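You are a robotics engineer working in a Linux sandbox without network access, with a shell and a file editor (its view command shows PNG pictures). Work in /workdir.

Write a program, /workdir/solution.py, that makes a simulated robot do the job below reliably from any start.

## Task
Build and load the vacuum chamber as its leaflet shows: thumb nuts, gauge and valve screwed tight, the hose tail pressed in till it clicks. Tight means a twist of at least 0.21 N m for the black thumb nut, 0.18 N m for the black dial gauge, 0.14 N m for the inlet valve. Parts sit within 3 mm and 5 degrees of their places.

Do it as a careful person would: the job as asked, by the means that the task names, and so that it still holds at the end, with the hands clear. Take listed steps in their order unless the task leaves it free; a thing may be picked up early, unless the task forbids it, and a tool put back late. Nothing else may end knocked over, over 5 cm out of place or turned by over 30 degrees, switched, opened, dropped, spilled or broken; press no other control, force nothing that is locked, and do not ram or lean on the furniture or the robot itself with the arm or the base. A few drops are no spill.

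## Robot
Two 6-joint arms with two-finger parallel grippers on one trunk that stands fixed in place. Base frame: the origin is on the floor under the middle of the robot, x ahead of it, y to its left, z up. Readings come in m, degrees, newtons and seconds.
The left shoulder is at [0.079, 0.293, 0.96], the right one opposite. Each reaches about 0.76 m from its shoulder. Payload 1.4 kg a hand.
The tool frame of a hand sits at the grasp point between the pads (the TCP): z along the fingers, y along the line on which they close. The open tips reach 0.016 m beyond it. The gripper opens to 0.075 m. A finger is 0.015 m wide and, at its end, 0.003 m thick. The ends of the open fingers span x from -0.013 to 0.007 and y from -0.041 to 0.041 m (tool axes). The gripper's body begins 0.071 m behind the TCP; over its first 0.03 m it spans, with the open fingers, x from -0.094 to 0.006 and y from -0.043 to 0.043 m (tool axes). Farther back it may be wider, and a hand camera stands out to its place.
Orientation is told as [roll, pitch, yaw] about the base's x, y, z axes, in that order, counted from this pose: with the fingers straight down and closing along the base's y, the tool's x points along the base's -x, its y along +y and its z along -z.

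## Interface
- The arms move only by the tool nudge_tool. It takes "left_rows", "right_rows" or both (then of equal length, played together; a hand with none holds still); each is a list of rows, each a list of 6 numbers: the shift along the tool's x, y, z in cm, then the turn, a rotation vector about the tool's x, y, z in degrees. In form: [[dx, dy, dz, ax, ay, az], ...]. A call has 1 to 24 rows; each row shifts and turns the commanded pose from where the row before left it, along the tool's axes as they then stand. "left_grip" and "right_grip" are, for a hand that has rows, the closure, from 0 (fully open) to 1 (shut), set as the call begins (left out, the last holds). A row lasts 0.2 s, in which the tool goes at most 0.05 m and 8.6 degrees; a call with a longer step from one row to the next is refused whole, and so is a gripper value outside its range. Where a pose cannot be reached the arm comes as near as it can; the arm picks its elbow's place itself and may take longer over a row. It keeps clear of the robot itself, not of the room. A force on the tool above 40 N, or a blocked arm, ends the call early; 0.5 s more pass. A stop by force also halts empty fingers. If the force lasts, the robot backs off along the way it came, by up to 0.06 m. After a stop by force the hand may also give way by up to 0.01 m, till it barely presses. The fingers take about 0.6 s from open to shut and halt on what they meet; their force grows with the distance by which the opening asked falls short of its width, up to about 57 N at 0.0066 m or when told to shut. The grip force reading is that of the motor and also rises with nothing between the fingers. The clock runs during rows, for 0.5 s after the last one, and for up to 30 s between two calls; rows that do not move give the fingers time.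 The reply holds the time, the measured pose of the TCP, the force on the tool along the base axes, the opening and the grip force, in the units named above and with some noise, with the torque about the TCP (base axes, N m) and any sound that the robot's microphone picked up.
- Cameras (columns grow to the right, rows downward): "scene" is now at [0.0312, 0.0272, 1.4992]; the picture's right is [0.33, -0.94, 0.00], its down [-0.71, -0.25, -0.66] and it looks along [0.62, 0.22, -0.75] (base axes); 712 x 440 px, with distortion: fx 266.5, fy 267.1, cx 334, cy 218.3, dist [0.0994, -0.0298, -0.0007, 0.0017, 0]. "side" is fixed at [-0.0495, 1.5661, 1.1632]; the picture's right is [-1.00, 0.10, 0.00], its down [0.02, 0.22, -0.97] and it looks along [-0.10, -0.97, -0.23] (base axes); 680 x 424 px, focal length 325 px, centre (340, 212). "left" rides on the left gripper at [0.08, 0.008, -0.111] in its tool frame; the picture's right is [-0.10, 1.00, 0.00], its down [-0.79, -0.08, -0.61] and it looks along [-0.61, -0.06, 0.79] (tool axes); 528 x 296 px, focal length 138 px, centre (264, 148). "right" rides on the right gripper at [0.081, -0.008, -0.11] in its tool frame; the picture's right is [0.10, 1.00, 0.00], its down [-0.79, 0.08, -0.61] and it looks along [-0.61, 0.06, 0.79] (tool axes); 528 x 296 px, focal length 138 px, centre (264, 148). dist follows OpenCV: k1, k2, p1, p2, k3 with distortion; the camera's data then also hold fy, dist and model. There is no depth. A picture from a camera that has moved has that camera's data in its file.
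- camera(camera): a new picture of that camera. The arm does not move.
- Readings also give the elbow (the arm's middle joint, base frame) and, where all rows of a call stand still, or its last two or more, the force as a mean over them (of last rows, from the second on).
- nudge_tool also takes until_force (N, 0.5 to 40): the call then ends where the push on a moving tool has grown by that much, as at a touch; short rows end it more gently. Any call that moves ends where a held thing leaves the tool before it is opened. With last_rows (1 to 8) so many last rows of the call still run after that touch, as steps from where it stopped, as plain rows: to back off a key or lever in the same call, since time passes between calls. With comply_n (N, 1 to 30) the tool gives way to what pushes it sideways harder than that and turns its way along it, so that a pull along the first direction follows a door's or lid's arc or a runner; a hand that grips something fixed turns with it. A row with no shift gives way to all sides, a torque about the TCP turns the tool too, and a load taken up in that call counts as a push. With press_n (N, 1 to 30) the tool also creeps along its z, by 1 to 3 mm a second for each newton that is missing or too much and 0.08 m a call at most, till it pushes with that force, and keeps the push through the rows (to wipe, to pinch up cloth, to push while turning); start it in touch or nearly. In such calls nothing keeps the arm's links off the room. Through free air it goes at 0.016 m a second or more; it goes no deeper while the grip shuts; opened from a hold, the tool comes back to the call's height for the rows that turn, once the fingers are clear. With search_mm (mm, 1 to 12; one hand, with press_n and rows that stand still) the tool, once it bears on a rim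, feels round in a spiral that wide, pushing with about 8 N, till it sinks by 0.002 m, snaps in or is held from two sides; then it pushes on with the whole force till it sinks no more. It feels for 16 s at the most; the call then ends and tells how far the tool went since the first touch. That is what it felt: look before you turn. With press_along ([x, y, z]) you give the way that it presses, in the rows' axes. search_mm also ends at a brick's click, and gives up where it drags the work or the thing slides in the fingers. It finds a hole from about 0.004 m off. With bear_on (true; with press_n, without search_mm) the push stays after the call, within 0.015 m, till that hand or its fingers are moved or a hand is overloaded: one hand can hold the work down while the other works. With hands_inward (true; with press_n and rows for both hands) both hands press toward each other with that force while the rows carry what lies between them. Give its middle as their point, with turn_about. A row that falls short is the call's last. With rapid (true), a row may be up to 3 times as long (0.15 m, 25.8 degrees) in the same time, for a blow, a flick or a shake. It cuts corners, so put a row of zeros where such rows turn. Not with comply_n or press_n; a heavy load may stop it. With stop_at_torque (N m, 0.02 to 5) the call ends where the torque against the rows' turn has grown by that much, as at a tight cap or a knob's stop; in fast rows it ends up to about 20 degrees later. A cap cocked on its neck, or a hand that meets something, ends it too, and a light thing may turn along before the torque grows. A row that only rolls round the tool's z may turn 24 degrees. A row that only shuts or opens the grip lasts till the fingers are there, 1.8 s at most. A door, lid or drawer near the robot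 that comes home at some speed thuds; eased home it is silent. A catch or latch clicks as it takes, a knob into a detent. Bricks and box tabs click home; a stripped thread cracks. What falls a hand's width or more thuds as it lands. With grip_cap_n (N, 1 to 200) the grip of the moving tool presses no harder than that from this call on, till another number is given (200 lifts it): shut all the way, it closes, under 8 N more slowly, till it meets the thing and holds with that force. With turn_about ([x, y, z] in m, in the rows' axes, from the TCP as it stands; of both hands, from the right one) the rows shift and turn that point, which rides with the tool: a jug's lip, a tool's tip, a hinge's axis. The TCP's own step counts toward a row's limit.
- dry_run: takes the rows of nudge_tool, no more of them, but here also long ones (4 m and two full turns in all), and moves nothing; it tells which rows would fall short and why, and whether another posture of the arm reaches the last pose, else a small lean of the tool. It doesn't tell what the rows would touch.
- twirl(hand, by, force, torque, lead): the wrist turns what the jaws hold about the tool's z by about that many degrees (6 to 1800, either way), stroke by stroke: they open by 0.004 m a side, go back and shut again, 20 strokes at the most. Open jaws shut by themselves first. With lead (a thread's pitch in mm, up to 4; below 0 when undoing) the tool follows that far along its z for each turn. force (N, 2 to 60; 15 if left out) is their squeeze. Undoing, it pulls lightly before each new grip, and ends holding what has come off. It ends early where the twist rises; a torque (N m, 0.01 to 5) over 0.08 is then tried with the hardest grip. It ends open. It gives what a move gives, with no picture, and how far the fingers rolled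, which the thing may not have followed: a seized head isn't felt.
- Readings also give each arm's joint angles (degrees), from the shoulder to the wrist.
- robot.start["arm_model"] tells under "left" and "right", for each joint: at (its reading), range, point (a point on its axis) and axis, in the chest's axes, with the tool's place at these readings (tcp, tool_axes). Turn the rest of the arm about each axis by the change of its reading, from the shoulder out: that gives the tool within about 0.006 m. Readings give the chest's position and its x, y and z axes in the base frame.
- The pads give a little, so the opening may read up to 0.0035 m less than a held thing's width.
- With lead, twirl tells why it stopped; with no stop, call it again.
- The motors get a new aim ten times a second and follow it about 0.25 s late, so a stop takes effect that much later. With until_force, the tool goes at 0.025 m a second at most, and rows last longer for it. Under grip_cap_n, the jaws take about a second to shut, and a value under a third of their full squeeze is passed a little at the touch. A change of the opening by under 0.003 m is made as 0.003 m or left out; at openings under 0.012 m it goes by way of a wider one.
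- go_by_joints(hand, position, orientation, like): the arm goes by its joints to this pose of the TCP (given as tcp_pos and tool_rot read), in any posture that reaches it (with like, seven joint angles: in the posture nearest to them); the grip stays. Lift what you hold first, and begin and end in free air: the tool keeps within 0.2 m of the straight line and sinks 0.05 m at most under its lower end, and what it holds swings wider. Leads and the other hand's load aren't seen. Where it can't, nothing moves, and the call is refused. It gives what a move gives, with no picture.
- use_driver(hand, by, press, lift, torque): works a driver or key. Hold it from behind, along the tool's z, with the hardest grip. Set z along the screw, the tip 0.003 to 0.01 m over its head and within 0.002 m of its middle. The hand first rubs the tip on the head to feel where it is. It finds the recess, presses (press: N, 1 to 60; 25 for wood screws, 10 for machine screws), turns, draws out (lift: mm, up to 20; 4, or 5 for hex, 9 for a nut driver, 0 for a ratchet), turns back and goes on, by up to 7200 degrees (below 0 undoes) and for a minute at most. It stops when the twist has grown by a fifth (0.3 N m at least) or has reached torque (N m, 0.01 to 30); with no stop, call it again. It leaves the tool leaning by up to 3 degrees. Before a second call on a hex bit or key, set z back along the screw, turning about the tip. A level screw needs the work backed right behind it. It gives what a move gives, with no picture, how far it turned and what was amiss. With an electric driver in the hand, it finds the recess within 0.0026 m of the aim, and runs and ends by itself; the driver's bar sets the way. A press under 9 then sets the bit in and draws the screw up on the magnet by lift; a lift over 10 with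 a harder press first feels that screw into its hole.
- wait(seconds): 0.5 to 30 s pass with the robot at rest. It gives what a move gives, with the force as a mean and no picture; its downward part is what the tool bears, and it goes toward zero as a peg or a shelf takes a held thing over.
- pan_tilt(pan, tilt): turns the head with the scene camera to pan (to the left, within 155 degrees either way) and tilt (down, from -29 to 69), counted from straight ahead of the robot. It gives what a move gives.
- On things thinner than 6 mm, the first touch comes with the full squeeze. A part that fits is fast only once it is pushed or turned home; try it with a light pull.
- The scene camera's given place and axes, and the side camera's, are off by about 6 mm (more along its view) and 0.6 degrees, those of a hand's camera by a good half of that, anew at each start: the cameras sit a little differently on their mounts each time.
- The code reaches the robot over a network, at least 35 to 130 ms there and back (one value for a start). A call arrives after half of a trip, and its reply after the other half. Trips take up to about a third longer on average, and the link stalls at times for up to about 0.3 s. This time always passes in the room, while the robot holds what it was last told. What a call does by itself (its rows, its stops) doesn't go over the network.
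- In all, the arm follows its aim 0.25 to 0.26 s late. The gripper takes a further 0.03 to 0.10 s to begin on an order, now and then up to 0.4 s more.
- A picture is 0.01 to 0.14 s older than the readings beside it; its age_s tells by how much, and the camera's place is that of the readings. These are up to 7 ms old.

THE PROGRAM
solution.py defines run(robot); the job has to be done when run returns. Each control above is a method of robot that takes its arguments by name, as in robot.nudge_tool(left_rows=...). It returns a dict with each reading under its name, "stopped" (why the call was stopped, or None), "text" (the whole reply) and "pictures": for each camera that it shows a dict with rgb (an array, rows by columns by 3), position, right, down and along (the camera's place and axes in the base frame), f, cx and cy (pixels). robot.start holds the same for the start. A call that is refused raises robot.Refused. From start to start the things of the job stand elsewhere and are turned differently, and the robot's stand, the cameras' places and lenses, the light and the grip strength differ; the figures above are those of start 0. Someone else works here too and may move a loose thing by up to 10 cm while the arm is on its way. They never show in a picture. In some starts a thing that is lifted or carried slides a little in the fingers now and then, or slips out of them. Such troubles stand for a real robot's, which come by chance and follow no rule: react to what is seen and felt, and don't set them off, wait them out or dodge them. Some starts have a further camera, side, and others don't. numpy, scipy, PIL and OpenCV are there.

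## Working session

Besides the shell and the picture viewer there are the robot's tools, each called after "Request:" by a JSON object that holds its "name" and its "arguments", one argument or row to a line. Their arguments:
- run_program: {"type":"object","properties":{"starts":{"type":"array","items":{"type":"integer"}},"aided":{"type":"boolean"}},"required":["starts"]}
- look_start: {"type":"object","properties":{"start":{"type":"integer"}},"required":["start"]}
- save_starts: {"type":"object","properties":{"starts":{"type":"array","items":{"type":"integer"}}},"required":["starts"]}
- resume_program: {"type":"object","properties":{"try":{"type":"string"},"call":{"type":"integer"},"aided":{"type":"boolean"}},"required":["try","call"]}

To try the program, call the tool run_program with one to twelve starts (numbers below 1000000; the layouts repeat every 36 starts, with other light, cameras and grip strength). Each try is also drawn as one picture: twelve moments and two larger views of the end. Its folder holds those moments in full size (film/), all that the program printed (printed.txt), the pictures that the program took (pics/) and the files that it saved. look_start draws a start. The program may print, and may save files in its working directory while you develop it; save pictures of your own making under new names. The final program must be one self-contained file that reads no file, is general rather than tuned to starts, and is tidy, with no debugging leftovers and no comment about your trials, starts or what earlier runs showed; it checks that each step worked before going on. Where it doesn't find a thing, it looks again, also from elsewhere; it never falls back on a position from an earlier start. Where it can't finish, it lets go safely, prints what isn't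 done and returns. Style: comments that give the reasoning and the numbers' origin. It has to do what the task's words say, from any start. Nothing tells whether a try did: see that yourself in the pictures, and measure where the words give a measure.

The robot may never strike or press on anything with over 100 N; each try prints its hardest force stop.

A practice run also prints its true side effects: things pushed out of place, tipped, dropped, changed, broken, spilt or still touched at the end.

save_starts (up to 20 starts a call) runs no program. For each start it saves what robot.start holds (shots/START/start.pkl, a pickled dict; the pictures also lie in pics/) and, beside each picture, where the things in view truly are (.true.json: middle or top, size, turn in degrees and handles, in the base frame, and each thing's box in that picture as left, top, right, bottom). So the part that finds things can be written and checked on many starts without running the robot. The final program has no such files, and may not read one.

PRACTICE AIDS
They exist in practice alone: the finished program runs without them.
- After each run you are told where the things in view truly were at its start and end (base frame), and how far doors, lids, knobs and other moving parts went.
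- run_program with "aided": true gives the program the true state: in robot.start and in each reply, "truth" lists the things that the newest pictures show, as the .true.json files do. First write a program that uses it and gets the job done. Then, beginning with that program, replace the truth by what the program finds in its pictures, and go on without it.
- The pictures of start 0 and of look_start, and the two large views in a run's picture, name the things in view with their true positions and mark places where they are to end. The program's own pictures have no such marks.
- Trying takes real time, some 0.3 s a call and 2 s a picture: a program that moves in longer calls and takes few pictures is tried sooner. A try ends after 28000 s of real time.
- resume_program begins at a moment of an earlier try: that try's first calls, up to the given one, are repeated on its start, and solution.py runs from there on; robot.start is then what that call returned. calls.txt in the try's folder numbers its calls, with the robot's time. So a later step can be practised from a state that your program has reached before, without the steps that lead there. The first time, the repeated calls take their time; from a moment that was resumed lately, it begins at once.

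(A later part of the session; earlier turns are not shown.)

```bash
cd /workdir && cat src/a_geometry.py src/b_shapes.py src/c_vision.py
```

```text
import copy
import itertools

import cv2
import numpy as np
from scipy.spatial import ConvexHull, cKDTree
from scipy.spatial.distance import cdist
from scipy.spatial.transform import Rotation

MM = 1e-3
DEG = np.pi / 180
EX, EY, EZ = np.eye(3)
FINGERS_DOWN = np.diag([-1.0, 1.0, -1.0])  # tool axes at roll = pitch = yaw = 0


class Failed(Exception):
    """A step, or one attempt at it, did not work out."""


# ---------------------------------------------------------------------------
# Poses: 4 x 4 matrices, in metres and radians; most helpers also take stacks.
# ---------------------------------------------------------------------------

def pose(rotation=None, at=(0, 0, 0)):
    T = np.eye(4)
    if rotation is not None:
        T[:3, :3] = rotation
    T[:3, 3] = at
    return T


def inverse(T):
    out = np.zeros_like(T)
    out[..., :3, :3] = np.swapaxes(T[..., :3, :3], -1, -2)
    out[..., :3, 3] = -np.einsum("...ji,...j->...i", T[..., :3, :3], T[..., :3, 3])
    out[..., 3, 3] = 1
    return out


def apply(T, points):
    return np.asarray(points, float) @ T[:3, :3].T + T[:3, 3]


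def turn(vector):
    return cv2.Rodrigues(np.asarray(vector, float))[0]


def turn_vector(rotation):
    return Rotation.from_matrix(rotation[..., :3, :3]).as_rotvec()


def flat(x=0.0, y=0.0, z=0.0, yaw=0.0):
    return pose(turn(yaw * EZ), (x, y, z))


def nudged(x):
    """The pose for a small shift x[:3] and turn x[3:]."""
    return pose(turn(x[3:]), x[:3])


def shifted(T, by):
    return pose(T[:3, :3], T[:3, 3] + by)


def yaw_of(T):
    return np.arctan2(T[1, 0] - T[0, 1], T[0, 0] + T[1, 1])


def tilt_of(T):
    return np.arccos(np.clip(T[2, 2], -1, 1))


def wrapped(angle, period=2 * np.pi):
    return (angle + period / 2) % period - period / 2


def norm(v):
    return np.sqrt(np.sum(np.square(v), axis=-1))


def unit(v):
    return v / (norm(v)[..., None] + 1e-12)


def hand_axes(heading, lean=0.0, roll=0.0):
    """Fingers down, rolled about themselves, then leaned out toward `heading`."""
    return turn(heading * EZ) @ turn(-lean * EY) @ turn(roll * EZ) @ FINGERS_DOWN


# ---------------------------------------------------------------------------
# Kinematics. The lengths are those of robot.start["arm_model"], turned to the
# posture with the upper arm upright, the forearm level and the fingers down.
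# ---------------------------------------------------------------------------

JOINTS = [0, 1, 3, 4, 5, 6]  # the third of the seven angles read is a dummy
SQUARE = np.array([0, 0, 90, 90, 90, 0]) * DEG
LOWEST = np.array([-148, -88, 2, -88, 2, -118]) * DEG
HIGHEST = np.array([173, 118, 175, 88, 178, 118]) * DEG
SHOULDER = np.array([0.020, 0, 0])
UPPER_ARM = np.array([0, 0, 0.264])
FOREARM = np.array([0.245, 0, 0.060])
WRIST_DROP = np.array([0, 0, -0.074])
WRIST_TO_TCP = np.array([0.044, 0, 0.1663])  # tool axes


def about(axis, angle):
    """Stack of rotations about base axis 0, 1 or 2."""
    R = np.zeros(np.shape(angle) + (3, 3))
    i, j = (axis + 1) % 3, (axis + 2) % 3
    R[..., axis, axis] = 1
    R[..., i, i] = R[..., j, j] = np.cos(angle)
    R[..., j, i] = np.sin(angle)
    R[..., i, j] = -R[..., j, i]
    return R


class Chain:
    def __init__(self, side):
        self.sign = 1 if side == "left" else -1
        self.root = np.array([0.06, 0.3 * self.sign, 0.96])

    def frames(self, q):
        """Tool pose, and a point on each joint's axis with its direction."""
        d, s = np.moveaxis(np.asarray(q) - SQUARE, -1, 0), self.sign
        r1 = about(2, -s * d[0])
        r2, r3, r4 = (r1 @ about(1, d[1:k].sum(0)) for k in (2, 3, 4))
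        r5 = r4 @ about(0, s * d[4])
        tool = r5 @ about(2, s * d[5]) @ FINGERS_DOWN
        shoulder = self.root + r1 @ SHOULDER
        elbow = shoulder + r2 @ UPPER_ARM
        knuckle = elbow + r3 @ FOREARM
        wrist = knuckle + r4 @ WRIST_DROP
        T = np.zeros(d.shape[1:] + (4, 4))
        T[..., :3, :3], T[..., :3, 3], T[..., 3, 3] = tool, wrist + tool @ WRIST_TO_TCP, 1
        points = np.stack([self.root + 0 * wrist, shoulder, elbow, knuckle, wrist, wrist], -2)
        axes = np.stack([-s * r1[..., 2], r1[..., 1], r1[..., 1], r1[..., 1],
                         s * r4[..., 0], s * r5[..., 2]], -2)
        return T, points, axes

    def tool(self, q):
        return self.frames(q)[0]

    def jacobian(self, q, point=(0, 0, 0)):
        """Shift of a point (tool axes) and turn of the tool, per joint angle."""
        T, points, axes = self.frames(q)
        return np.vstack([np.cross(axes, apply(T, point) - points).T, axes.T])

    def solve(self, T):
        """Elbow-up joint angles for tool poses; NaN where the arm is too short."""
        s = self.sign
        wrist = T[..., :3, 3] - T[..., :3, :3] @ WRIST_TO_TCP - self.root
        heading = np.arctan2(wrist[..., 1], wrist[..., 0])
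        M = about(2, -heading) @ T[..., :3, :3] @ FINGERS_DOWN
        pitch = np.arctan2(M[..., 0, 2], M[..., 2, 2])
        out = norm(wrist[..., :2]) - SHOULDER[0] - WRIST_DROP[2] * np.sin(pitch)
        up = wrist[..., 2] - WRIST_DROP[2] * np.cos(pitch)
        a, b, c = UPPER_ARM[2], norm(FOREARM), np.hypot(out, up)
        with np.errstate(invalid="ignore"):
            q2 = np.arctan2(out, up) - np.arccos((a * a + c * c - b * b) / (2 * a * c))
            q3 = np.arccos((c * c - a * a - b * b) / (2 * a * b)) - np.arctan2(FOREARM[0], FOREARM[2])
        return SQUARE + np.stack([-s * heading, q2, q3, pitch - q2 - q3,
                                  -s * np.arcsin(np.clip(M[..., 1, 2], -1, 1)),
                                  s * np.arctan2(M[..., 1, 0], M[..., 1, 1])], -1)

    def wrist_load(self, q):
        """Torque of the hand's weight (about 1.1 kg) on the three wrist joints."""
        T, points, axes = self.frames(q)
        middle = T[..., :3, 3] + T[..., :3, :3] @ np.array([-0.028, 0, -0.125])
        torque = np.sum(axes * np.cross(middle[..., None, :] - points, -11 * EZ), -1)
        return torque * np.array([0, 0, 0, 1, 1, 1])


# ---------------------------------------------------------------------------
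# Solids. A part is a list of them; they give its edges for the cameras, tell
# what they hide, and how far a point is from them. Sizes are given in mm.
# `tone` is the change of colour from outside an outline to inside it, as
# (brightness, red - green, blue - brightness); None where it has no fixed sign.
# ---------------------------------------------------------------------------

def spaced(length, pitch=2 * MM, least=2):
    count = max(least, int(round(length / pitch)))
    return (np.arange(count) + 0.5) / count


def edge(points, along, face_a, face_b, eye):
    """Samples of an edge between two faces: place, way, inward way, faces seen."""
    seen = sum((np.sum(n * (eye - points), -1) > 0).astype(int) for n in (face_a, face_b))
    wide = lambda v: np.broadcast_to(v, points.shape)
    return np.column_stack([points, wide(along), wide(-(face_a + face_b)), seen])


class Solid:
    def __init__(self, z, at=(0, 0), frame=None, edges="tbs", tone=None, clear=False, weight=1.0):
        self.low, self.high = z[0] * MM, z[1] * MM
        self.frame = pose(at=(at[0] * MM, at[1] * MM, 0)) if frame is None else frame
        self.local = inverse(self.frame)
        self.wanted, self.tone, self.clear, self.weight = edges, tone, clear, weight

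    def curves(self, eye):
        """The wanted edges: t(op), b(ottom), s(ides); T and B are those of a hole."""
        for c in self.edges(apply(self.local, eye)):
            R = self.frame[:3, :3].T
            yield np.column_stack([apply(self.frame, c[:, :3]), c[:, 3:6] @ R, c[:, 6:9] @ R, c[:, 9]])

    def hides(self, points, eye):
        p = apply(self.local, points)
        way = apply(self.local, eye) - p
        length = norm(way)
        way = way / length[:, None]
        rise = np.where(np.abs(way[:, 2]) < 1e-9, 1e-9, way[:, 2])
        a, b = (self.low + 2e-5 - p[:, 2]) / rise, (self.high - 2e-5 - p[:, 2]) / rise
        near, far = np.maximum(np.minimum(a, b), 0), np.minimum(np.maximum(a, b), length)
        return self.chord(p[:, :2], way[:, :2], near, far) > 0.2 * MM

    def distance(self, points):
        p = apply(self.local, points)
        side = self.sideways(p[..., :2])
        ends = np.maximum(self.low - p[..., 2], p[..., 2] - self.high)
        return np.hypot(np.maximum(side, 0), np.maximum(ends, 0)) + np.minimum(np.maximum(side, ends), 0)


class Round(Solid):
    def __init__(self, radius, z, hole=0.0, **more):
        super().__init__(z, **more)
        self.radius, self.hole = radius * MM, hole * MM

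    def edges(self, eye):
        rims = (("t", self.radius, self.high, 1, 1), ("b", self.radius, self.low, 1, -1),
                ("T", self.hole, self.high, -1, 1), ("B", self.hole, self.low, -1, -1))
        for key, radius, z, outward, upward in rims:
            if key in self.wanted:
                a = 2 * np.pi * spaced(2 * np.pi * np.sqrt(radius * 6 * MM), 1.2 * MM)
                out = np.column_stack([np.cos(a), np.sin(a), 0 * a])
                yield edge(radius * out + z * EZ, np.cross(EZ, out), outward * out, upward * EZ, eye)
        if "s" in self.wanted:
            z = self.low + spaced(self.high - self.low) * (self.high - self.low)
            for side in (1, -1):
                a = np.arctan2(eye[1], eye[0]) + side * np.arccos(min(1, self.radius / norm(eye[:2])))
                out = np.array([np.cos(a), np.sin(a), 0])
                line = edge(self.radius * out + np.outer(z, EZ), EZ, out, out, eye)
                line[:, 9] = 1
                yield line

    def chord(self, p, way, near, far):
        a, b, c = np.sum(way * way, 1) + 1e-12, np.sum(p * way, 1), np.sum(p * p, 1)

        def within(radius):
            half = np.sqrt(np.maximum(b * b - a * (c - radius ** 2), 0))
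            return np.maximum(np.minimum(far, (half - b) / a) - np.maximum(near, (-half - b) / a), 0)
        return within(self.radius - 2e-5) - (within(self.hole + 2e-5) if self.hole else 0)

    def sideways(self, p):
        r = norm(p)
        return np.maximum(r - self.radius, self.hole - r) if self.hole else r - self.radius

    def footprint(self):
        a = 2 * np.pi * spaced(2 * np.pi * self.radius, 12 * MM, 8)
        return self.radius * np.column_stack([np.cos(a), np.sin(a)])


class Prism(Solid):
    """A convex polygon, corners counterclockwise, drawn out along z."""

    def __init__(self, corners, z, **more):
        super().__init__(z, **more)
        self.corners = np.array(corners, float) * MM
        self.sides = np.roll(self.corners, -1, 0) - self.corners
        self.normals = unit(self.sides[:, ::-1] * [1, -1])
        self.offsets = np.sum(self.normals * self.corners, 1)

    def edges(self, eye):
        faces = np.column_stack([self.normals, 0 * self.offsets])
        for k, (corner, side) in enumerate(zip(self.corners, self.sides)):
            line = np.r_[corner, 0] + np.outer(spaced(norm(side), least=1), np.r_[side, 0])
            for key, z, upward in (("t", self.high, EZ), ("b", self.low, -EZ)):
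                if key in self.wanted:
                    yield edge(line + z * EZ, unit(np.r_[side, 0]), faces[k], upward, eye)
            if "s" in self.wanted:
                z = self.low + spaced(self.high - self.low) * (self.high - self.low)
                yield edge(np.r_[corner, 0] + np.outer(z, EZ), EZ, faces[k], faces[k - 1], eye)

    def chord(self, p, way, near, far):
        rate = way @ self.normals.T
        rate = np.where(np.abs(rate) < 1e-9, 1e-9, rate)
        t = (self.offsets - 2e-5 - p @ self.normals.T) / rate
        return (np.minimum(np.where(rate > 0, t, 9).min(1), far)
                - np.maximum(np.where(rate < 0, t, -9).max(1), near))

    def sideways(self, p):
        return (p @ self.normals.T - self.offsets).max(-1)

    def footprint(self):
        return np.vstack([c + np.outer(spaced(norm(s), 12 * MM, 1) - spaced(norm(s), 12 * MM, 1)[0], s)
                          for c, s in zip(self.corners, self.sides)])


def box(x, y, z, **more):
    return Prism([(x[0], y[0]), (x[1], y[0]), (x[1], y[1]), (x[0], y[1])], z, **more)


def hexagon(radius, z, start=0.0, **more):
    a = start + np.arange(6) * np.pi / 3
    return Prism(radius * np.column_stack([np.cos(a), np.sin(a)]), z, **more)


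class Wire:
    """A bare outline that hides nothing; `inward` points to the part's side of it."""
    clear, weight = True, 1.0

    def __init__(self, corners, inward, tone):
        self.corners, self.inward, self.tone = np.array(corners, float) * MM, np.array(inward, float), tone

    def curves(self, eye):
        for a, b in zip(self.corners, self.corners[1:]):
            line = a + np.outer(spaced(1, 0.125), b - a)
            yield np.column_stack([line, np.tile(np.r_[unit(b - a), self.inward, 1], (len(line), 1))])


# ---------------------------------------------------------------------------
# Pictures, and fitting a part's edges to them
# ---------------------------------------------------------------------------

def sample(image, pixels):
    shape = pixels.shape[:-1]
    u, v = pixels.reshape(shape[0], -1, 2).astype(np.float32).transpose(2, 0, 1)
    out = cv2.remap(image, u, v, cv2.INTER_CUBIC, borderMode=cv2.BORDER_REPLICATE)
    return out.reshape(shape + image.shape[2:])


class View:
    """One picture as a pinhole camera at the pose T (x right, y down, z ahead)."""

    def __init__(self, picture):
        self.f = picture["f"]
        self.middle = np.array([picture["cx"], picture["cy"]]) - 0.5  # counted from pixel centres
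        self.K = np.array([[self.f, 0, self.middle[0]], [0, self.f, self.middle[1]], [0, 0, 1]])
        self.rgb = np.ascontiguousarray(picture["rgb"])
        self.free = np.ones(self.rgb.shape[:2], np.uint8)  # 0 where the robot is in the way
        if "dist" in picture:
            lens = self.K.copy()
            lens[1, 1] = picture.get("fy", self.f)
            maps = cv2.initUndistortRectifyMap(lens, np.array(picture["dist"], float), None, self.K,
                                               self.free.shape[::-1], cv2.CV_32FC1)
            self.rgb = cv2.remap(self.rgb, *maps, cv2.INTER_CUBIC)
            self.free = cv2.erode(cv2.remap(self.free, *maps, cv2.INTER_NEAREST), np.ones((5, 5)))
        axes = np.array([picture["right"], picture["down"], picture["along"]]).T
        self.T = pose(Rotation.from_matrix(axes).as_matrix(), picture["position"])
        self.arm = self.shares = None
        self.balance(np.ones(3))

    def balance(self, gains):
        self.balanced = rgb = self.rgb.astype(np.float32) * np.asarray(gains, np.float32)
        light = rgb.mean(2)
        self.colour = cv2.GaussianBlur(np.dstack([light, rgb[..., 0] - rgb[..., 1], rgb[..., 2] - light]),
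                                       (0, 0), 0.5)
        self.du, self.dv = (cv2.Scharr(self.colour, -1, *d) / 32 for d in ((1, 0), (0, 1)))

    def pixels(self, points):
        """Pixels of points in the camera's axes; those behind it land far outside."""
        ahead = points[..., 2:] > 0.01
        return np.where(ahead, points[..., :2] / np.maximum(points[..., 2:], 0.01) * self.f + self.middle, -99)

    def project(self, points):
        return self.pixels(apply(inverse(self.T), points))

    def rays(self, pixels):
        flat_rays = np.concatenate([(pixels - self.middle) / self.f, np.ones(pixels.shape[:-1] + (1,))], -1)
        return unit(flat_rays @ self.T[:3, :3].T)

    def usable(self, pixels):
        rows, columns = self.free.shape
        u, v = np.moveaxis(np.round(pixels).astype(int), -1, 0)
        inside = (u > 1) & (u < columns - 2) & (v > 1) & (v < rows - 2)
        return inside & (self.free[np.clip(v, 0, rows - 1), np.clip(u, 0, columns - 1)] > 0)

    def cover(self, points, margin=2):
        """Mark the convex hull of these points (camera axes) as not usable."""
        points = points[points[:, 2] > 0.011]
        if len(points) > 2:
            hull = cv2.convexHull(np.round(np.clip(self.pixels(points), -3000, 3000)).astype(np.int32))
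            cv2.fillConvexPoly(self.free, hull, 0)
            cv2.polylines(self.free, [hull], True, 0, 2 * margin)


class Outline:
    """The edges of solids at the pose T that a view can see, as short samples."""

    def __init__(self, view, solids, T, others=(), masked=True):
        self.view, self.to_camera = view, inverse(view.T) @ T
        eye = inverse(self.to_camera)[:3, 3]
        curves = [(s, c) for s in solids for c in s.curves(eye)]
        per_curve = lambda values: np.repeat(np.array(values, float), [len(c) for _, c in curves], 0)
        data = np.vstack([c for _, c in curves])
        points, along, inward, faces = data[:, :3], data[:, 3:6], data[:, 6:9], data[:, 9]
        pixels = self.pixels(points)
        shown = (faces > 0) | (per_curve([s.clear for s, _ in curves]) > 0)
        for solid in solids:
            if not solid.clear:
                shown[shown] = ~solid.hides(points[shown], eye)
        self.whole = max(shown.sum(), 1)
        shown &= view.usable(pixels) if masked else pixels[:, 0] > 0
        for other_solids, other_T in others:
            relative = inverse(other_T) @ T
            there, other_eye = apply(relative, points), apply(relative, eye)
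            for solid in other_solids:
                if not solid.clear and shown.any():
                    shown[shown] = ~solid.hides(there[shown], other_eye)
        # A crease close beside an outline would only be drawn to that stronger edge.
        crease = faces == 2
        if (shown & crease).any() and (shown & ~crease).any():
            gap = cKDTree(pixels[shown & ~crease]).query(pixels[shown & crease])[0]
            shown[shown & crease] = gap > 2.5
        step = self.pixels(points + 1e-4 * along) - pixels
        normals = unit(step[:, ::-1] * [1, -1])
        normals[np.sum(normals * (self.pixels(points + 1e-4 * inward) - pixels), 1) < 0] *= -1
        tones = unit(per_curve([(0, 0, 0) if s.tone is None else s.tone for s, _ in curves]))
        tones[crease] = 0
        # Samples closer than a pixel and a half share their evidence.
        weights = per_curve([s.weight for s, _ in curves]) * np.where(crease, 0.5, 1)
        weights *= np.clip(norm(step) * 1e4 * 1.5 * MM, 0.1, 1.5) / 1.5
        self.all_points, self.shown = points, shown
        self.points, self.at, self.normals = points[shown], pixels[shown], normals[shown]
        self.tones, self.weights = tones[shown], weights[shown]
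        self.curve = per_curve(range(len(curves)))[shown]

    def pixels(self, points):
        return self.view.pixels(apply(self.to_camera, points))

    def strength(self, gradient):
        """Edge strength from colour gradients (sample, position, channel)."""
        signed = np.einsum("npc,nc->np", gradient, self.tones)
        return np.where(self.tones.any(1)[:, None], signed, norm(gradient))

    def measure(self, reach):
        """Offset in pixels to the picture's edge along each normal, and its clarity."""
        offsets = np.arange(-reach - 0.5, reach + 0.75, 0.25)
        at = self.at[:, None] + offsets[:, None] * self.normals[:, None]
        own = (sample(self.view.du, at) * self.normals[:, None, :1]
               + sample(self.view.dv, at) * self.normals[:, None, 1:])
        # Pooling along the curve lifts faint edges over the grain and the wood's streaks.
        pooled, count = own.copy(), np.ones(len(own))
        for k in (1, 2):
            near = (self.curve[k:] == self.curve[:-k]) & (norm(self.at[k:] - self.at[:-k]) < 8)
            pooled[k:] += own[:-k] * near[:, None, None]
            pooled[:-k] += own[k:] * near[:, None, None]
            count[k:] += near
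            count[:-k] += near
        strength = np.maximum(self.strength(pooled / count[:, None, None]), 0)
        inner = strength[:, 1:-1]
        peaks = (inner >= strength[:, :-2]) & (inner > strength[:, 2:])
        merit = peaks * np.sqrt(inner) * np.exp(-(offsets[1:-1] / reach) ** 2)
        best, rows = merit.argmax(1) + 1, np.arange(len(merit))
        before, peak, after = (strength[rows, best + k] for k in (-1, 0, 1))
        offset = offsets[best] + 0.125 * (before - after) / np.minimum(before - 2 * peak + after, -1e-6)
        clarity = np.clip((peak - 1.5) / 6, 0, 1) * (merit.max(1) > 0)  # the grain gives about 1.5
        return np.where(clarity > 0, offset, 0), clarity

    def jacobian(self):
        """Pixels along the normals per shift and turn of the part, in its own axes."""
        p = apply(self.to_camera, self.points)
        slope = np.column_stack([self.normals, -np.sum(self.normals * p[:, :2], 1) / p[:, 2]])
        slope = (slope * self.view.f / p[:, 2:]) @ self.to_camera[:3, :3]
        return np.column_stack([slope, np.cross(self.points, slope)])

    def best_shift(self, radius):
        """The shift in whole pixels that puts the outline on the most edges."""
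        steps = np.arange(-radius, radius + 1)
        shifts = np.stack(np.meshgrid(steps, steps), -1).reshape(-1, 2)
        rows, columns = self.view.free.shape
        u, v = np.moveaxis(np.round(self.at[:, None] + shifts).astype(int), -1, 0)
        u, v = np.clip(u, 0, columns - 1), np.clip(v, 0, rows - 1)
        du, dv, n = self.view.du[v, u], self.view.dv[v, u], self.normals[:, None]
        across = self.strength(du * n[..., :1] + dv * n[..., 1:])
        merit = np.clip(across - 0.5 * norm(du * n[..., 1:] - dv * n[..., :1]), 0, 12)
        merit = self.weights @ merit / self.weights.sum() * (1 - 0.1 * (norm(shifts) / radius) ** 2)
        return shifts[merit.argmax()], merit.max()


class Fit:
    """A part's pose from its edges in some views, held toward a prior.

    `spread` is the prior's standard deviation of shift (mm) and turn (degrees) in the
    part's axes, or its covariance. `match` is the share of the visible edges that were
    found where the pose puts them, and `seen` the share of the part in the best view.
    """

    def __init__(self, views, solids, T, spread, others=(), reaches=(4, 3, 2, 1.5, 1.5), start=None,
                 masked=True):
        spread = np.array(spread, float)
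        covariance = spread if spread.ndim == 2 else np.diag((spread * np.repeat([MM, DEG], 3)) ** 2)
        prior = np.linalg.inv(covariance)
        self.T, self.match, self.seen, self.information = T if start is None else start, 0.0, 0.0, prior
        for reach in reaches:
            outlines = [Outline(view, solids, self.T, others, masked) for view in views]
            outlines = [o for o in outlines if len(o.at) > 5]
            if not outlines:
                self.match = self.seen = 0.0
                return
            offset, clarity = np.hstack([o.measure(reach) for o in outlines])
            J, weights = np.vstack([o.jacobian() for o in outlines]), np.hstack([o.weights for o in outlines])
            back = inverse(self.T) @ T
            pull, step = prior @ np.r_[back[:3, 3], turn_vector(back)], np.zeros(6)
            for _ in range(6):
                miss = offset - J @ step
                # Neighbouring samples share their errors, so each counts as 0.7 px, not 0.3.
                w = weights * clarity / (1 + (miss / (0.4 * reach)) ** 2) ** 2 / 0.7 ** 2
                self.information = J.T @ (J * w[:, None]) + prior
                step = np.linalg.solve(self.information, J.T @ (w * offset) + pull)
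            self.T = self.T @ nudged(step)
            self.match = weights @ (clarity * (np.abs(miss) < 0.7)) / weights.sum()
            self.seen = max(len(o.at) / o.whole for o in outlines)
```

```bash
cd /workdir && cat src/d_arm.py src/e_calibration.py
```

```text
# ---------------------------------------------------------------------------
# One arm: its true pose, and moves that allow for its soft, sticky joints.
# A joint is a spring with dry friction: it trails its aim by a fixed angle while
# it slides and stands still inside that band. So the rows are worked out in joint
# space, with the aim led by that angle, and end with the aim in the band's middle.
# ---------------------------------------------------------------------------

TRAIL = np.array([0.55, 1.45, 1.05, 1.25, 1.0, 0.8]) * DEG  # aim minus reading, sliding
DRAG = np.array([0.2, 0.2, 0.2, 1.0, 1.0, 1.0])  # viscous lag, in rows
STIFFNESS = np.array([80.0, 80, 80, 10, 10, 10])  # N m / rad
FLEX = np.array([0, 0, 0, 0.35, 0.6, 0.6]) * DEG  # bend past the encoder, per N m
WEIGHTS = {"tube": 2.1, "lid": 3.5, "sinker": 1.2, "gauge": 1.0, "valve": 0.8}  # N, felt at the wrist
FULL_OPENING = 75 * MM
ROW_SHIFT, ROW_TURN, CALL_ROWS = 0.049, 8.4 * DEG, 24  # just inside the limits of nudge_tool


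class Link:
    """The robot's calls, keeping the newest readings."""

    def __init__(self, robot):
        self.robot, self.readings = robot, dict(robot.start)

    def call(self, name, **arguments):
        try:
            reply = getattr(self.robot, name)(**arguments)
        except self.robot.Refused as refusal:
            raise Failed(f"{name} was refused: {refusal}") from None
        self.readings.update(reply)
        return reply


class Arm:
    def __init__(self, link, side):
        self.link, self.side, self.chain, self.as_read = link, side, Chain(side), Chain(side)
        self.offsets = np.zeros(6)  # true minus read joint angles; see Calibration
        self.aim = self.read()
        self.mount = inverse(self.chain.tool(self.aim)) @ View(link.readings["pictures"][side]).T
        self.friction = np.column_stack([np.zeros(6), TRAIL])  # per joint: middle and half width of its band
        self.doubt = np.tile(np.diag([0.4 * DEG, 0.15 * DEG]) ** 2, (6, 1, 1))
        self.kick = np.full((6, 2), 1.3) * TRAIL[:, None]  # pulse that just frees a joint, each way
        self.closure, self.held, self.in_hand, self.grasp = 0.0, None, np.eye(4), None

    def reading(self, name):
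        return np.array(self.link.readings[f"{self.side}_{name}"])

    def read(self):
        """The angles are read to 0.1 degrees and the TCP to 0.1 mm; together they give about 0.03."""
        q = self.reading("joint angles")[JOINTS] * DEG
        T, J = self.as_read.tool(q), self.as_read.jacobian(q)
        axes = Rotation.from_euler("xyz", self.reading("tool_rot"), degrees=True).as_matrix() @ FINGERS_DOWN
        miss = np.r_[np.zeros(6), 4 * (self.reading("tcp_pos") - T[:3, 3]), turn_vector(axes @ T[:3, :3].T)]
        return q + np.linalg.lstsq(np.vstack([np.eye(6), 4 * J[:3], J[3:]]), miss, rcond=None)[0]

    def error(self, q):
        return self.offsets + FLEX * self.chain.wrist_load(q)

    @property
    def q(self):
        read = self.read()
        return read + self.error(read)

    @property
    def tool(self):
        return self.chain.tool(self.q)

    @property
    def opening(self):
        return float(self.reading("opening"))

    def room(self, q):
        """The least angle between true joint angles and the ends of their ranges; -1 if unreachable."""
        read = q - self.offsets
        room = np.minimum(read - LOWEST, HIGHEST - read)
        room[..., 2] -= 20 * DEG  # the elbow is straight at 14 degrees, and of no use near there
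        return np.nan_to_num(room.min(-1), nan=-1.0)

    def send(self, aims, **options):
        """Play joint aims as rows, split where a step is too long."""
        aims = np.clip(np.vstack([self.aim, aims]), LOWEST + 0.2 * DEG, HIGHEST - 0.2 * DEG)
        aims[0], aims[:, 2] = self.aim, np.maximum(aims[:, 2], 17 * DEG)
        played = [self.aim]
        for before, after in zip(aims, aims[1:]):
            step = inverse(self.chain.tool(before)) @ self.chain.tool(after)
            count = int(max(norm(step[:3, 3]) / ROW_SHIFT, norm(turn_vector(step)) / ROW_TURN) * 1.03) + 1
            played += list(np.linspace(before, after, count + 1)[1:])
        poses = self.chain.tool(np.array(played))
        steps = inverse(poses[:-1]) @ poses[1:]
        rows = np.column_stack([steps[:, :3, 3] * 100, turn_vector(steps) / DEG]).tolist()
        for first in range(0, len(rows), CALL_ROWS):
            reply = self.link.call("nudge_tool", **{f"{self.side}_rows": rows[first:first + CALL_ROWS],
                                                    f"{self.side}_grip": self.closure}, **options)
            if reply["stopped"]:
                self.lose_aim()
                raise Failed(f"the {self.side} arm was stopped: {reply['stopped']}")
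        self.aim = played[-1]

    def lose_aim(self):
        """After a stop the robot aims at where the arm stands."""
        self.aim = self.read()

    def bearing(self, q):
        """How far the joints give under the weight of what the hand holds."""
        if not self.held:
            return np.zeros(6)
        middle = apply(self.in_hand, self.held.corners.mean(0))
        return self.chain.jacobian(q, middle)[2] * WEIGHTS.get(self.held.kind, 0) / STIFFNESS

    def neutral(self, read):
        """The aim that lies in the middle of the joints' bands at these readings."""
        return read + self.friction[:, 0] + self.bearing(read)

    def follow(self, path, push=None, at=(0, 0, 0), hold=2, **options):
        """Run along true joint angles, one a row.

        `push` is a wrench (tool on work, at a point of the tool) to build up on the way and keep,
        or a pair of them for the start and the end.
        """
        start = self.read()
        path = np.vstack([start, path - self.error(np.asarray(path))])
        still = np.abs(path - start).max(0) < 0.1 * DEG
        path[:, still] = start[still]
        steps = np.diff(path, axis=0)
        speed = np.vstack([0 * start, (steps[:-1] + steps[1:]) / 2, 0 * start])
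        way = np.zeros_like(path)
        for k in range(len(steps)):
            moving = np.clip(steps[k] / (0.03 * DEG), -1, 1)
            way[k + 1] = np.where(np.abs(moving) < 1, np.clip(way[k] + moving, -1, 1), moving)
        way[0] = way[1]
        aims = np.array([self.neutral(q) for q in path]) + self.friction[:, 1] * way + DRAG * speed
        aims = np.vstack([aims] + [aims[-1]] * hold)
        if push is not None:
            first, last = push if np.ndim(push) == 2 else (np.zeros(6), push)
            wrenches = np.linspace(first, last, len(aims))
            reads = np.vstack([path] + [path[-1]] * hold)
            return self.send(aims + [w @ self.chain.jacobian(q, at) / STIFFNESS for q, w in zip(reads, wrenches)],
                             **options)
        self.send(np.vstack([aims, self.neutral(path[-1])]), **options)
        end = self.read()
        slid = (np.sum(steps[-4:] * way[-1], 0) > 0.2 * DEG) & (np.abs(end - start) > 0.15 * DEG)
        self.learn(path[-1] - end, way[-1], slid & (np.abs(way[-1]) == 1))

    def learn(self, short, way, slid):
        """Kalman update of each joint's band from how far it fell short; the band drifts with posture."""
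        self.doubt[:, 0, 0] += (0.1 * DEG) ** 2
        for j in np.flatnonzero(slid):
            h = np.array([1, way[j]])
            gain = self.doubt[j] @ h / (h @ self.doubt[j] @ h + (0.15 * DEG) ** 2)
            self.friction[j] += gain * np.clip(short[j], -2 * DEG, 2 * DEG)
            self.doubt[j] -= np.outer(gain, h @ self.doubt[j])

    def timed(self, path, pace):
        """Rows along a joint path with a soft start and stop; `pace` is metres per row."""
        poses = self.chain.tool(path)
        steps = inverse(poses[:-1]) @ poses[1:]
        length = np.r_[0, np.cumsum(np.maximum(norm(steps[:, :3, 3]), 0.3 * norm(turn_vector(steps))) + 1e-9)]
        count = int(length[-1] / pace) + 2
        speed = np.minimum(np.minimum(np.arange(count) + 1, count - np.arange(count)), 3.0)
        at = np.cumsum(speed) / speed.sum() * length[-1]
        return np.column_stack([np.interp(at, length, joint) for joint in path.T])

    def line(self, goal, start=None, count=12):
        """Joint angles along the straight way of the tool to a pose."""
        start = self.tool if start is None else start
        share = np.linspace(0, 1, count)[:, None]
        poses = np.tile(np.eye(4), (count, 1, 1))
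        poses[:, :3, 3] = start[:3, 3] + share * (goal[:3, 3] - start[:3, 3])
        poses[:, :3, :3] = start[:3, :3] @ Rotation.from_rotvec(share * turn_vector(inverse(start) @ goal)).as_matrix()
        return self.chain.solve(poses)

    def move(self, goal, pace=0.008, **options):
        path = self.line(goal)
        if np.isnan(path).any() or self.room(path[-1]) < -0.5 * DEG:
            raise Failed(f"out of the {self.side} arm's reach")
        self.follow(self.timed(path, pace), **options)

    def rest(self, rows=1):
        """Put the aim in the middle of the bands where the arm stands: it then presses on nothing."""
        self.send([self.neutral(self.read())] * rows)

    def set_opening(self, opening):
        """The fingers go there as the next move begins."""
        self.closure = float(np.clip(1 - opening / FULL_OPENING, 0, 1))

    def grip(self, opening, rows=4, **options):
        self.set_opening(opening)
        self.send([self.aim] * rows, **options)

    def swung(self, q, point, height):
        """Joint angles with a point of the tool brought to a height by the shoulder alone."""
        q = q.copy()
        for _ in range(3):
            q[1] += (height - apply(self.chain.tool(q), point)[2]) / self.chain.jacobian(q, point)[2, 1]
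        return q

    def sink(self, point, height, **options):
        """Move by the shoulder alone: the other joints stay stuck, so the way is known exactly."""
        start = self.q
        self.follow(self.timed(np.linspace(start, self.swung(start, point, height), 5), 0.004), **options)

    def landing_miss(self, frame, goal):
        """Shift (x, y) and yaw from where sinking would bring a frame of the tool to `goal`."""
        landed = self.chain.tool(self.swung(self.q, frame[:3, 3], goal[2, 3])) @ frame
        return np.r_[goal[:2, 3] - landed[:2, 3], turn_vector(goal @ inverse(landed))[2]]

    def trim(self, frame, goal, within=0.3 * MM, lever=0.0, tries=10):
        """Bring the landing miss under `within`; yaw counts as much as it moves a point at `lever`.

        The big joints jump by millimetres when they break free. The wrist's joints, given
        one-row pulses, step by about 0.45 of what the pulse has over their breakaway.
        """
        for _ in range(tries):
            before, miss = self.read(), self.landing_miss(frame, goal) * [1, 1, lever]
            if norm(miss) < within:
                return True
            J = self.chain.jacobian(self.q, frame[:3, 3])[[0, 1, 5]] * [[1], [1], [lever]]
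            size = 3 if lever else 2
            joints = max(([3, 4, 5][:size], [3, 0, 5][:size], [2, 4, 5][:size]),
                         key=lambda some: abs(np.linalg.det(J[:size, some])) * (4 if some[:2] == [3, 4] else 1))
            want, pulse = np.zeros(6), np.zeros(6)
            want[joints] = np.linalg.solve(J[:size, joints], miss[:size])
            joints = [j for j in joints if norm(J[:, j] * want[j]) > 0.5 * within]
            for j in joints:
                pulse[j] = np.sign(want[j]) * (self.kick[j, int(want[j] > 0)] + 2.0 * min(abs(want[j]), DEG))
            middle = self.neutral(before)
            self.send([middle + pulse, middle + np.clip(want, -0.5 * DEG, 0.5 * DEG)])
            moved = self.read() - before
            for j in joints:
                short = min(abs(want[j]), DEG) - moved[j] * np.sign(want[j])
                stuck = abs(moved[j]) < 0.06 * DEG
                self.kick[j, int(want[j] > 0)] += np.clip(1.2 * short + 0.1 * DEG * stuck, -0.5 * DEG, 0.5 * DEG)
            self.kick = np.clip(self.kick, 0.3 * TRAIL[:, None], 2.5 * TRAIL[:, None])
        return False

    def hover(self, frame, goal, height):
        """The tool's pose from which sinking by `height` brings a frame of the tool to `goal`."""
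        q = self.chain.solve(goal @ inverse(frame))
        if self.room(q) < -0.5 * DEG:
            raise Failed(f"out of the {self.side} arm's reach")
        return self.chain.tool(self.swung(q, frame[:3, 3], goal[2, 3] + height))

    def look(self):
        view = View(self.link.call("camera", camera=self.side)["pictures"][self.side])
        view.arm, view.read, view.opening = self, self.read(), self.opening
        self.locate(view)
        for hull in hand_hulls(view.opening):
            view.cover(apply(inverse(self.mount), hull))
        return view

    def locate(self, view):
        view.tool = self.chain.tool(view.read + self.error(view.read))
        view.T = view.tool @ self.mount


# The finger in the tool's axes (mm), measured with both hands' cameras: at each z the
# x of its back edge and its thickness. Its front face is at x = 6, its pad is flat.
FINGER = np.array([(14.5, -9.8, 1.9), (8, -15.8, 3.1), (0, -21.6, 4.6), (-10, -28.1, 6.2),
                   (-25, -37.2, 12.4), (-45, -50.9, 20.8), (-71, -94, 24)])
FINGER_FRONT, FINGER_END = 6.0, 15.4
PAD_THICKNESS = 0.9  # the fingers look that much farther out than the opening reads
DARK = (-1, 0, 0)


def finger_outline(opening):
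    wires, pad = [], opening / MM / 2 + PAD_THICKNESS
    for side in (1, -1):
        if pad > 10:
            wires.append(Wire([(x, side * pad, z) for z, x, _ in FINGER[:6]], (0, side, 0), DARK))
        wires.append(Wire([(FINGER_FRONT, side * (pad + t), z) for z, _, t in FINGER[:6]], (0, -side, 0), DARK))
        wires.append(Wire([(FINGER_FRONT, side * (pad + y), FINGER_END) for y in (0.3, 1.5)], -EZ, DARK))
    return wires


def hand_hulls(opening):
    """Convex pieces of the hand that stand in its own camera's picture."""
    pad = opening / MM / 2 + PAD_THICKNESS
    hulls = [list(itertools.product((-94, 8), (-46, 46), (-71, -100))),
             list(itertools.product((-80, 20), (-36, 36), (-85, -135)))]
    for side, first in itertools.product((1, -1), range(len(FINGER) - 1)):
        hulls.append([(x, side * (pad + y), z + (z > 10)) for z, back, thick in FINGER[first:first + 2]
                      for x, y in ((back, 0), (FINGER_FRONT, 0), (FINGER_FRONT, thick))])
    return [np.array(hull, float) * MM for hull in hulls]


def hand_solids(opening, sign):
    """The hand as it hides things from other cameras, in the tool's axes."""
    sideways, pad = pose(turn(-90 * DEG * EX)), opening / MM / 2 + PAD_THICKNESS
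    solids = [box((-95, 9), (-45, 45), (-100, -70)), Round(33, (-220, -100), at=(-44, 0)),
              box((68, 106), (8 * sign - 22, 8 * sign + 22), (-138, -100)), box((0, 70), (-10, 18), (-128, -112))]
    for (z0, back0, _), (z1, back1, thick) in ((FINGER[0], FINGER[3]), (FINGER[3], FINGER[5]), (FINGER[5], FINGER[6])):
        corners = [(back0 - 1, -z0 - 1.5), (FINGER_FRONT + 1, -z0 - 1.5), (FINGER_FRONT + 1, -z1), (back1 - 1, -z1)]
        solids += [Prism(corners, y, frame=sideways) for y in ((pad, pad + thick), (-pad - thick, -pad))]
    return solids


# ---------------------------------------------------------------------------
# Calibration. The hands lie degrees off their readings because each joint's zero is
# off; that, and how each camera sits, is found from features that several pictures share.
# ---------------------------------------------------------------------------

def features(view):
    """SIFT on the picture as it would look straight down, and square to the leaflets."""
    grey, sift = cv2.cvtColor(view.rgb, cv2.COLOR_RGB2GRAY), cv2.SIFT_create(1200, contrastThreshold=0.02)
    focal = max(260.0, 1.3 * view.f)
    places, marks = [np.zeros((0, 2))], [np.zeros((0, 128), np.float32)]
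    for ahead in (-EZ, unit(np.array([0.84, 0, -0.53]))):
        H = (np.array([[focal, 0, 450], [0, focal, 450], [0, 0, 1]])
             @ np.array([-EY, np.cross(ahead, -EY), ahead]) @ view.T[:3, :3] @ np.linalg.inv(view.K))
        image = cv2.warpPerspective(grey, H, (900, 900), flags=cv2.INTER_CUBIC)
        mask = cv2.erode(cv2.warpPerspective(view.free * 255, H, (900, 900)), np.ones((13, 13)))
        keys, found = sift.detectAndCompute(image, mask)
        if keys:
            # OpenCV's SIFT gives places a quarter of a pixel too far.
            back = np.column_stack([np.array([k.pt for k in keys]) - 0.25, np.ones(len(keys))]) @ np.linalg.inv(H).T
            ahead_of_lens = back[:, 2] > 0
            places.append((back[:, :2] / back[:, 2:])[ahead_of_lens])
            marks.append(np.sqrt(found / found.sum(1, keepdims=True))[ahead_of_lens])
    return np.vstack(places), np.vstack(marks)


def shared_features(views):
    found, pairs = [features(view) for view in views], []
    for (i, (a, marks_a)), (j, (b, marks_b)) in itertools.combinations(enumerate(found), 2):
        if len(a) and len(b) and norm(views[i].T[:3, 3] - views[j].T[:3, 3]) > 0.03:
            alike = marks_a @ marks_b.T
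            partner = alike.argmax(1)
            mutual = (alike.argmax(0)[partner] == np.arange(len(a))) & (alike.max(1) > 0.93)
            pairs.append((i, j, a[mutual], b[partner[mutual]]))
    return pairs


def ray_gaps(a, b, pixels_a, pixels_b, limit):
    """Angles by which matched rays miss each other, and their slopes by both cameras' poses."""
    ray_a, ray_b, baseline = a.rays(pixels_a), b.rays(pixels_b), b.T[:3, 3] - a.T[:3, 3]
    cos = np.sum(ray_a * ray_b, 1)
    far_a = (ray_a @ baseline - cos * (ray_b @ baseline)) / (1 - cos ** 2 + 1e-9)
    far_b = (cos * (ray_a @ baseline) - ray_b @ baseline) / (1 - cos ** 2 + 1e-9)
    to_a = (ray_a * far_a[:, None] + ray_b * far_b[:, None] + baseline) / 2
    to_b = to_a - baseline
    scale = 1 / np.hypot(far_a, far_b)
    gap = unit(np.cross(ray_a, ray_b)) @ baseline * scale
    height = a.T[2, 3] + to_a[:, 2]
    good = ((np.abs(gap) < limit) & (np.minimum(far_a, far_b) > 0.06) & (np.maximum(far_a, far_b) < 1.3)
            & (cos < np.cos(5 * DEG)) & (height > 0.68) & (height < 1.15))
    n = unit(np.cross(to_a, to_b))
    slopes = np.hstack([-n, -np.cross(to_a, n), n, np.cross(to_b, n)]) * scale[:, None]
    return gap[good], slopes[good]


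def finger_sighting(arm, views):
    """The fingertips tell where the camera sits on the hand, which no feature in the room does."""
    own, wires = [copy.copy(view) for view in views if view.arm is arm], finger_outline(FULL_OPENING)
    for view in own:
        view.T = arm.mount
    shift, _ = max((Outline(view, wires, np.eye(4), masked=False).best_shift(9) for view in own),
                   key=lambda found: found[1])
    return Fit(own, wires, np.eye(4), (4, 4, 4, 0.4, 0.4, 0.4), reaches=(5, 5, 4, 3, 2, 1.5, 1.5),
               start=pose(at=arm.mount[:3, :2] @ shift * 0.12 / own[0].f), masked=False)


SHARED = 36  # unknowns that hold for all pictures


class Calibration:
    """Sets the arms' offsets and mounts, and the poses of the views, by least squares.

    The unknowns are, per arm, 6 offsets, 6 mount errors and the shift of its root; 6 for the scene camera;
    for each picture the little that these leave over (play in the gears); and the poses of parts.
    """

    def __init__(self, arms, views):
        self.arms, self.views, self.things = arms, views, []
        self.mounts, self.given = [arm.mount for arm in arms], [view.T for view in views]
        self.sightings, self.pairs = [finger_sighting(arm, views) for arm in arms], shared_features(views)
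        mount = np.repeat([3 * MM, 0.35 * DEG], 3)
        joints, root = np.array([0.5, 0.5, 0.4, 2.5, 1.5, 2.5]) * DEG, np.array([1.5, 2.5, 4]) * MM
        self.spread = np.concatenate([joints, mount, root] * 2 + [2 * mount]
                                     + [np.repeat([0.5 * MM, 0.12 * DEG], 3)] * len(views))
        self.x = np.zeros(len(self.spread))
        for limit in np.repeat([0.1, 0.04, 0.015, 0.007, 0.004], 3):
            matches = self.improve(limit)
        if any(sum(n for n, view in zip(matches, views) if view.arm is arm) < 300 for arm in arms):
            raise Failed("too few shared features to calibrate the arms")

    def level(self, things, heights):
        """Go on with parts that are known to stand level at these heights."""
        self.things = things
        for thing, height in zip(things, heights):
            level = flat(*thing.T[:2, 3], height, yaw_of(thing.T))
            self.given.append(level)
            self.x = np.r_[self.x, thing.T[:3, 3] - level[:3, 3], turn_vector(thing.T @ inverse(level))]
            self.spread = np.r_[self.spread, np.array([50, 50, 0.7]) * MM, np.array([0.1, 0.1, 10]) * DEG]
        for reach in (2, 2, 1.5, 1.5):
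            self.improve(0.004, reach)

    def place(self, x):
        for k, arm in enumerate(self.arms):
            arm.offsets, mount, root = np.split(x[15 * k:15 * k + 15], (6, 12))
            arm.mount = nudged(mount) @ self.mounts[k]
            # The fingertips are only millimetres off: the root's place makes up for the wrist's pitch.
            arm.chain.root = arm.as_read.root + root + 0.29 * arm.offsets[3] * EX
        self.head_error = nudged(x[30:SHARED])
        for k, item in enumerate(self.views + self.things):
            if k >= len(self.views):
                item.T = self.given[k]
            elif item.arm:
                item.arm.locate(item)
            else:
                item.T = self.given[k] @ self.head_error
            rest = x[SHARED + 6 * k:SHARED + 6 * k + 6]
            item.T = pose(turn(rest[3:]) @ item.T[:3, :3], item.T[:3, 3] + rest[:3])
        return np.array([item.T for item in self.views + self.things])

    def equations(self, limit, reach):
        """For pairs of poses: their numbers, the misses, and the misses' slopes and weights."""
        for i, j, pixels_a, pixels_b in self.pairs:
            gap, slopes = ray_gaps(self.views[i], self.views[j], pixels_a, pixels_b, limit)
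            if len(gap) >= 6:
                yield i, j, gap, slopes, 1 / (1 + (4 * gap / limit) ** 2) ** 2 / max(limit / 2, 0.004) ** 2
        for (i, view), (k, thing) in itertools.product(enumerate(self.views), enumerate(self.things)):
            if view.usable(view.project(thing.T[:3, 3])):
                outline = Outline(view, thing.solids, thing.T, [(t.solids, t.T) for t in self.things if t is not thing])
                if len(outline.at) > 20:
                    offset, clarity = outline.measure(reach)
                    shift, spin = (part @ thing.T[:3, :3].T for part in np.hsplit(outline.jacobian(), 2))
                    slopes = np.hstack([shift, spin + np.cross(thing.T[:3, 3] - view.T[:3, 3], shift), -shift, -spin])
                    weights = outline.weights * clarity / (1 + (offset / (0.4 * reach)) ** 2) ** 2
                    yield i, len(self.views) + k, offset, slopes, weights / 1.5 ** 2

    def improve(self, limit, reach=None):
        count = len(self.x) - SHARED
        moved, poses = [self.place(self.x + 1e-6 * e) for e in np.eye(len(self.x))[:SHARED]], self.place(self.x)
        by_unknown = np.hstack([np.array([np.hstack([m[:, :3, 3] - poses[:, :3, 3], turn_vector(
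            m[:, :3, :3] @ poses[:, :3, :3].transpose(0, 2, 1))]).ravel() / 1e-6 for m in moved]).T, np.eye(count)])
        H, g, matches = np.zeros((count, count)), np.zeros(count), np.zeros(len(poses))
        for i, j, miss, slopes, weights in self.equations(limit, reach):
            both = np.r_[6 * i:6 * i + 6, 6 * j:6 * j + 6]
            H[np.ix_(both, both)] += slopes.T @ (slopes * weights[:, None])
            g[both] -= slopes.T @ (weights * miss)
            matches[[i, j]] += len(miss)
        H, g = by_unknown.T @ H @ by_unknown + np.diag(self.spread ** -2), by_unknown.T @ g - self.x / self.spread ** 2
        for k, fit in enumerate(self.sightings):
            # Less weight than the fit claims: its pictures all show the same edges.
            own, seen, weight = slice(15 * k + 6, 15 * k + 12), inverse(fit.T), fit.information / 3
            H[own, own] += weight
            g[own] += weight @ (np.r_[seen[:3, 3], turn_vector(seen)] - self.x[own])
        self.x = self.x + np.linalg.solve(H, g)
        self.place(self.x)
        return matches
```

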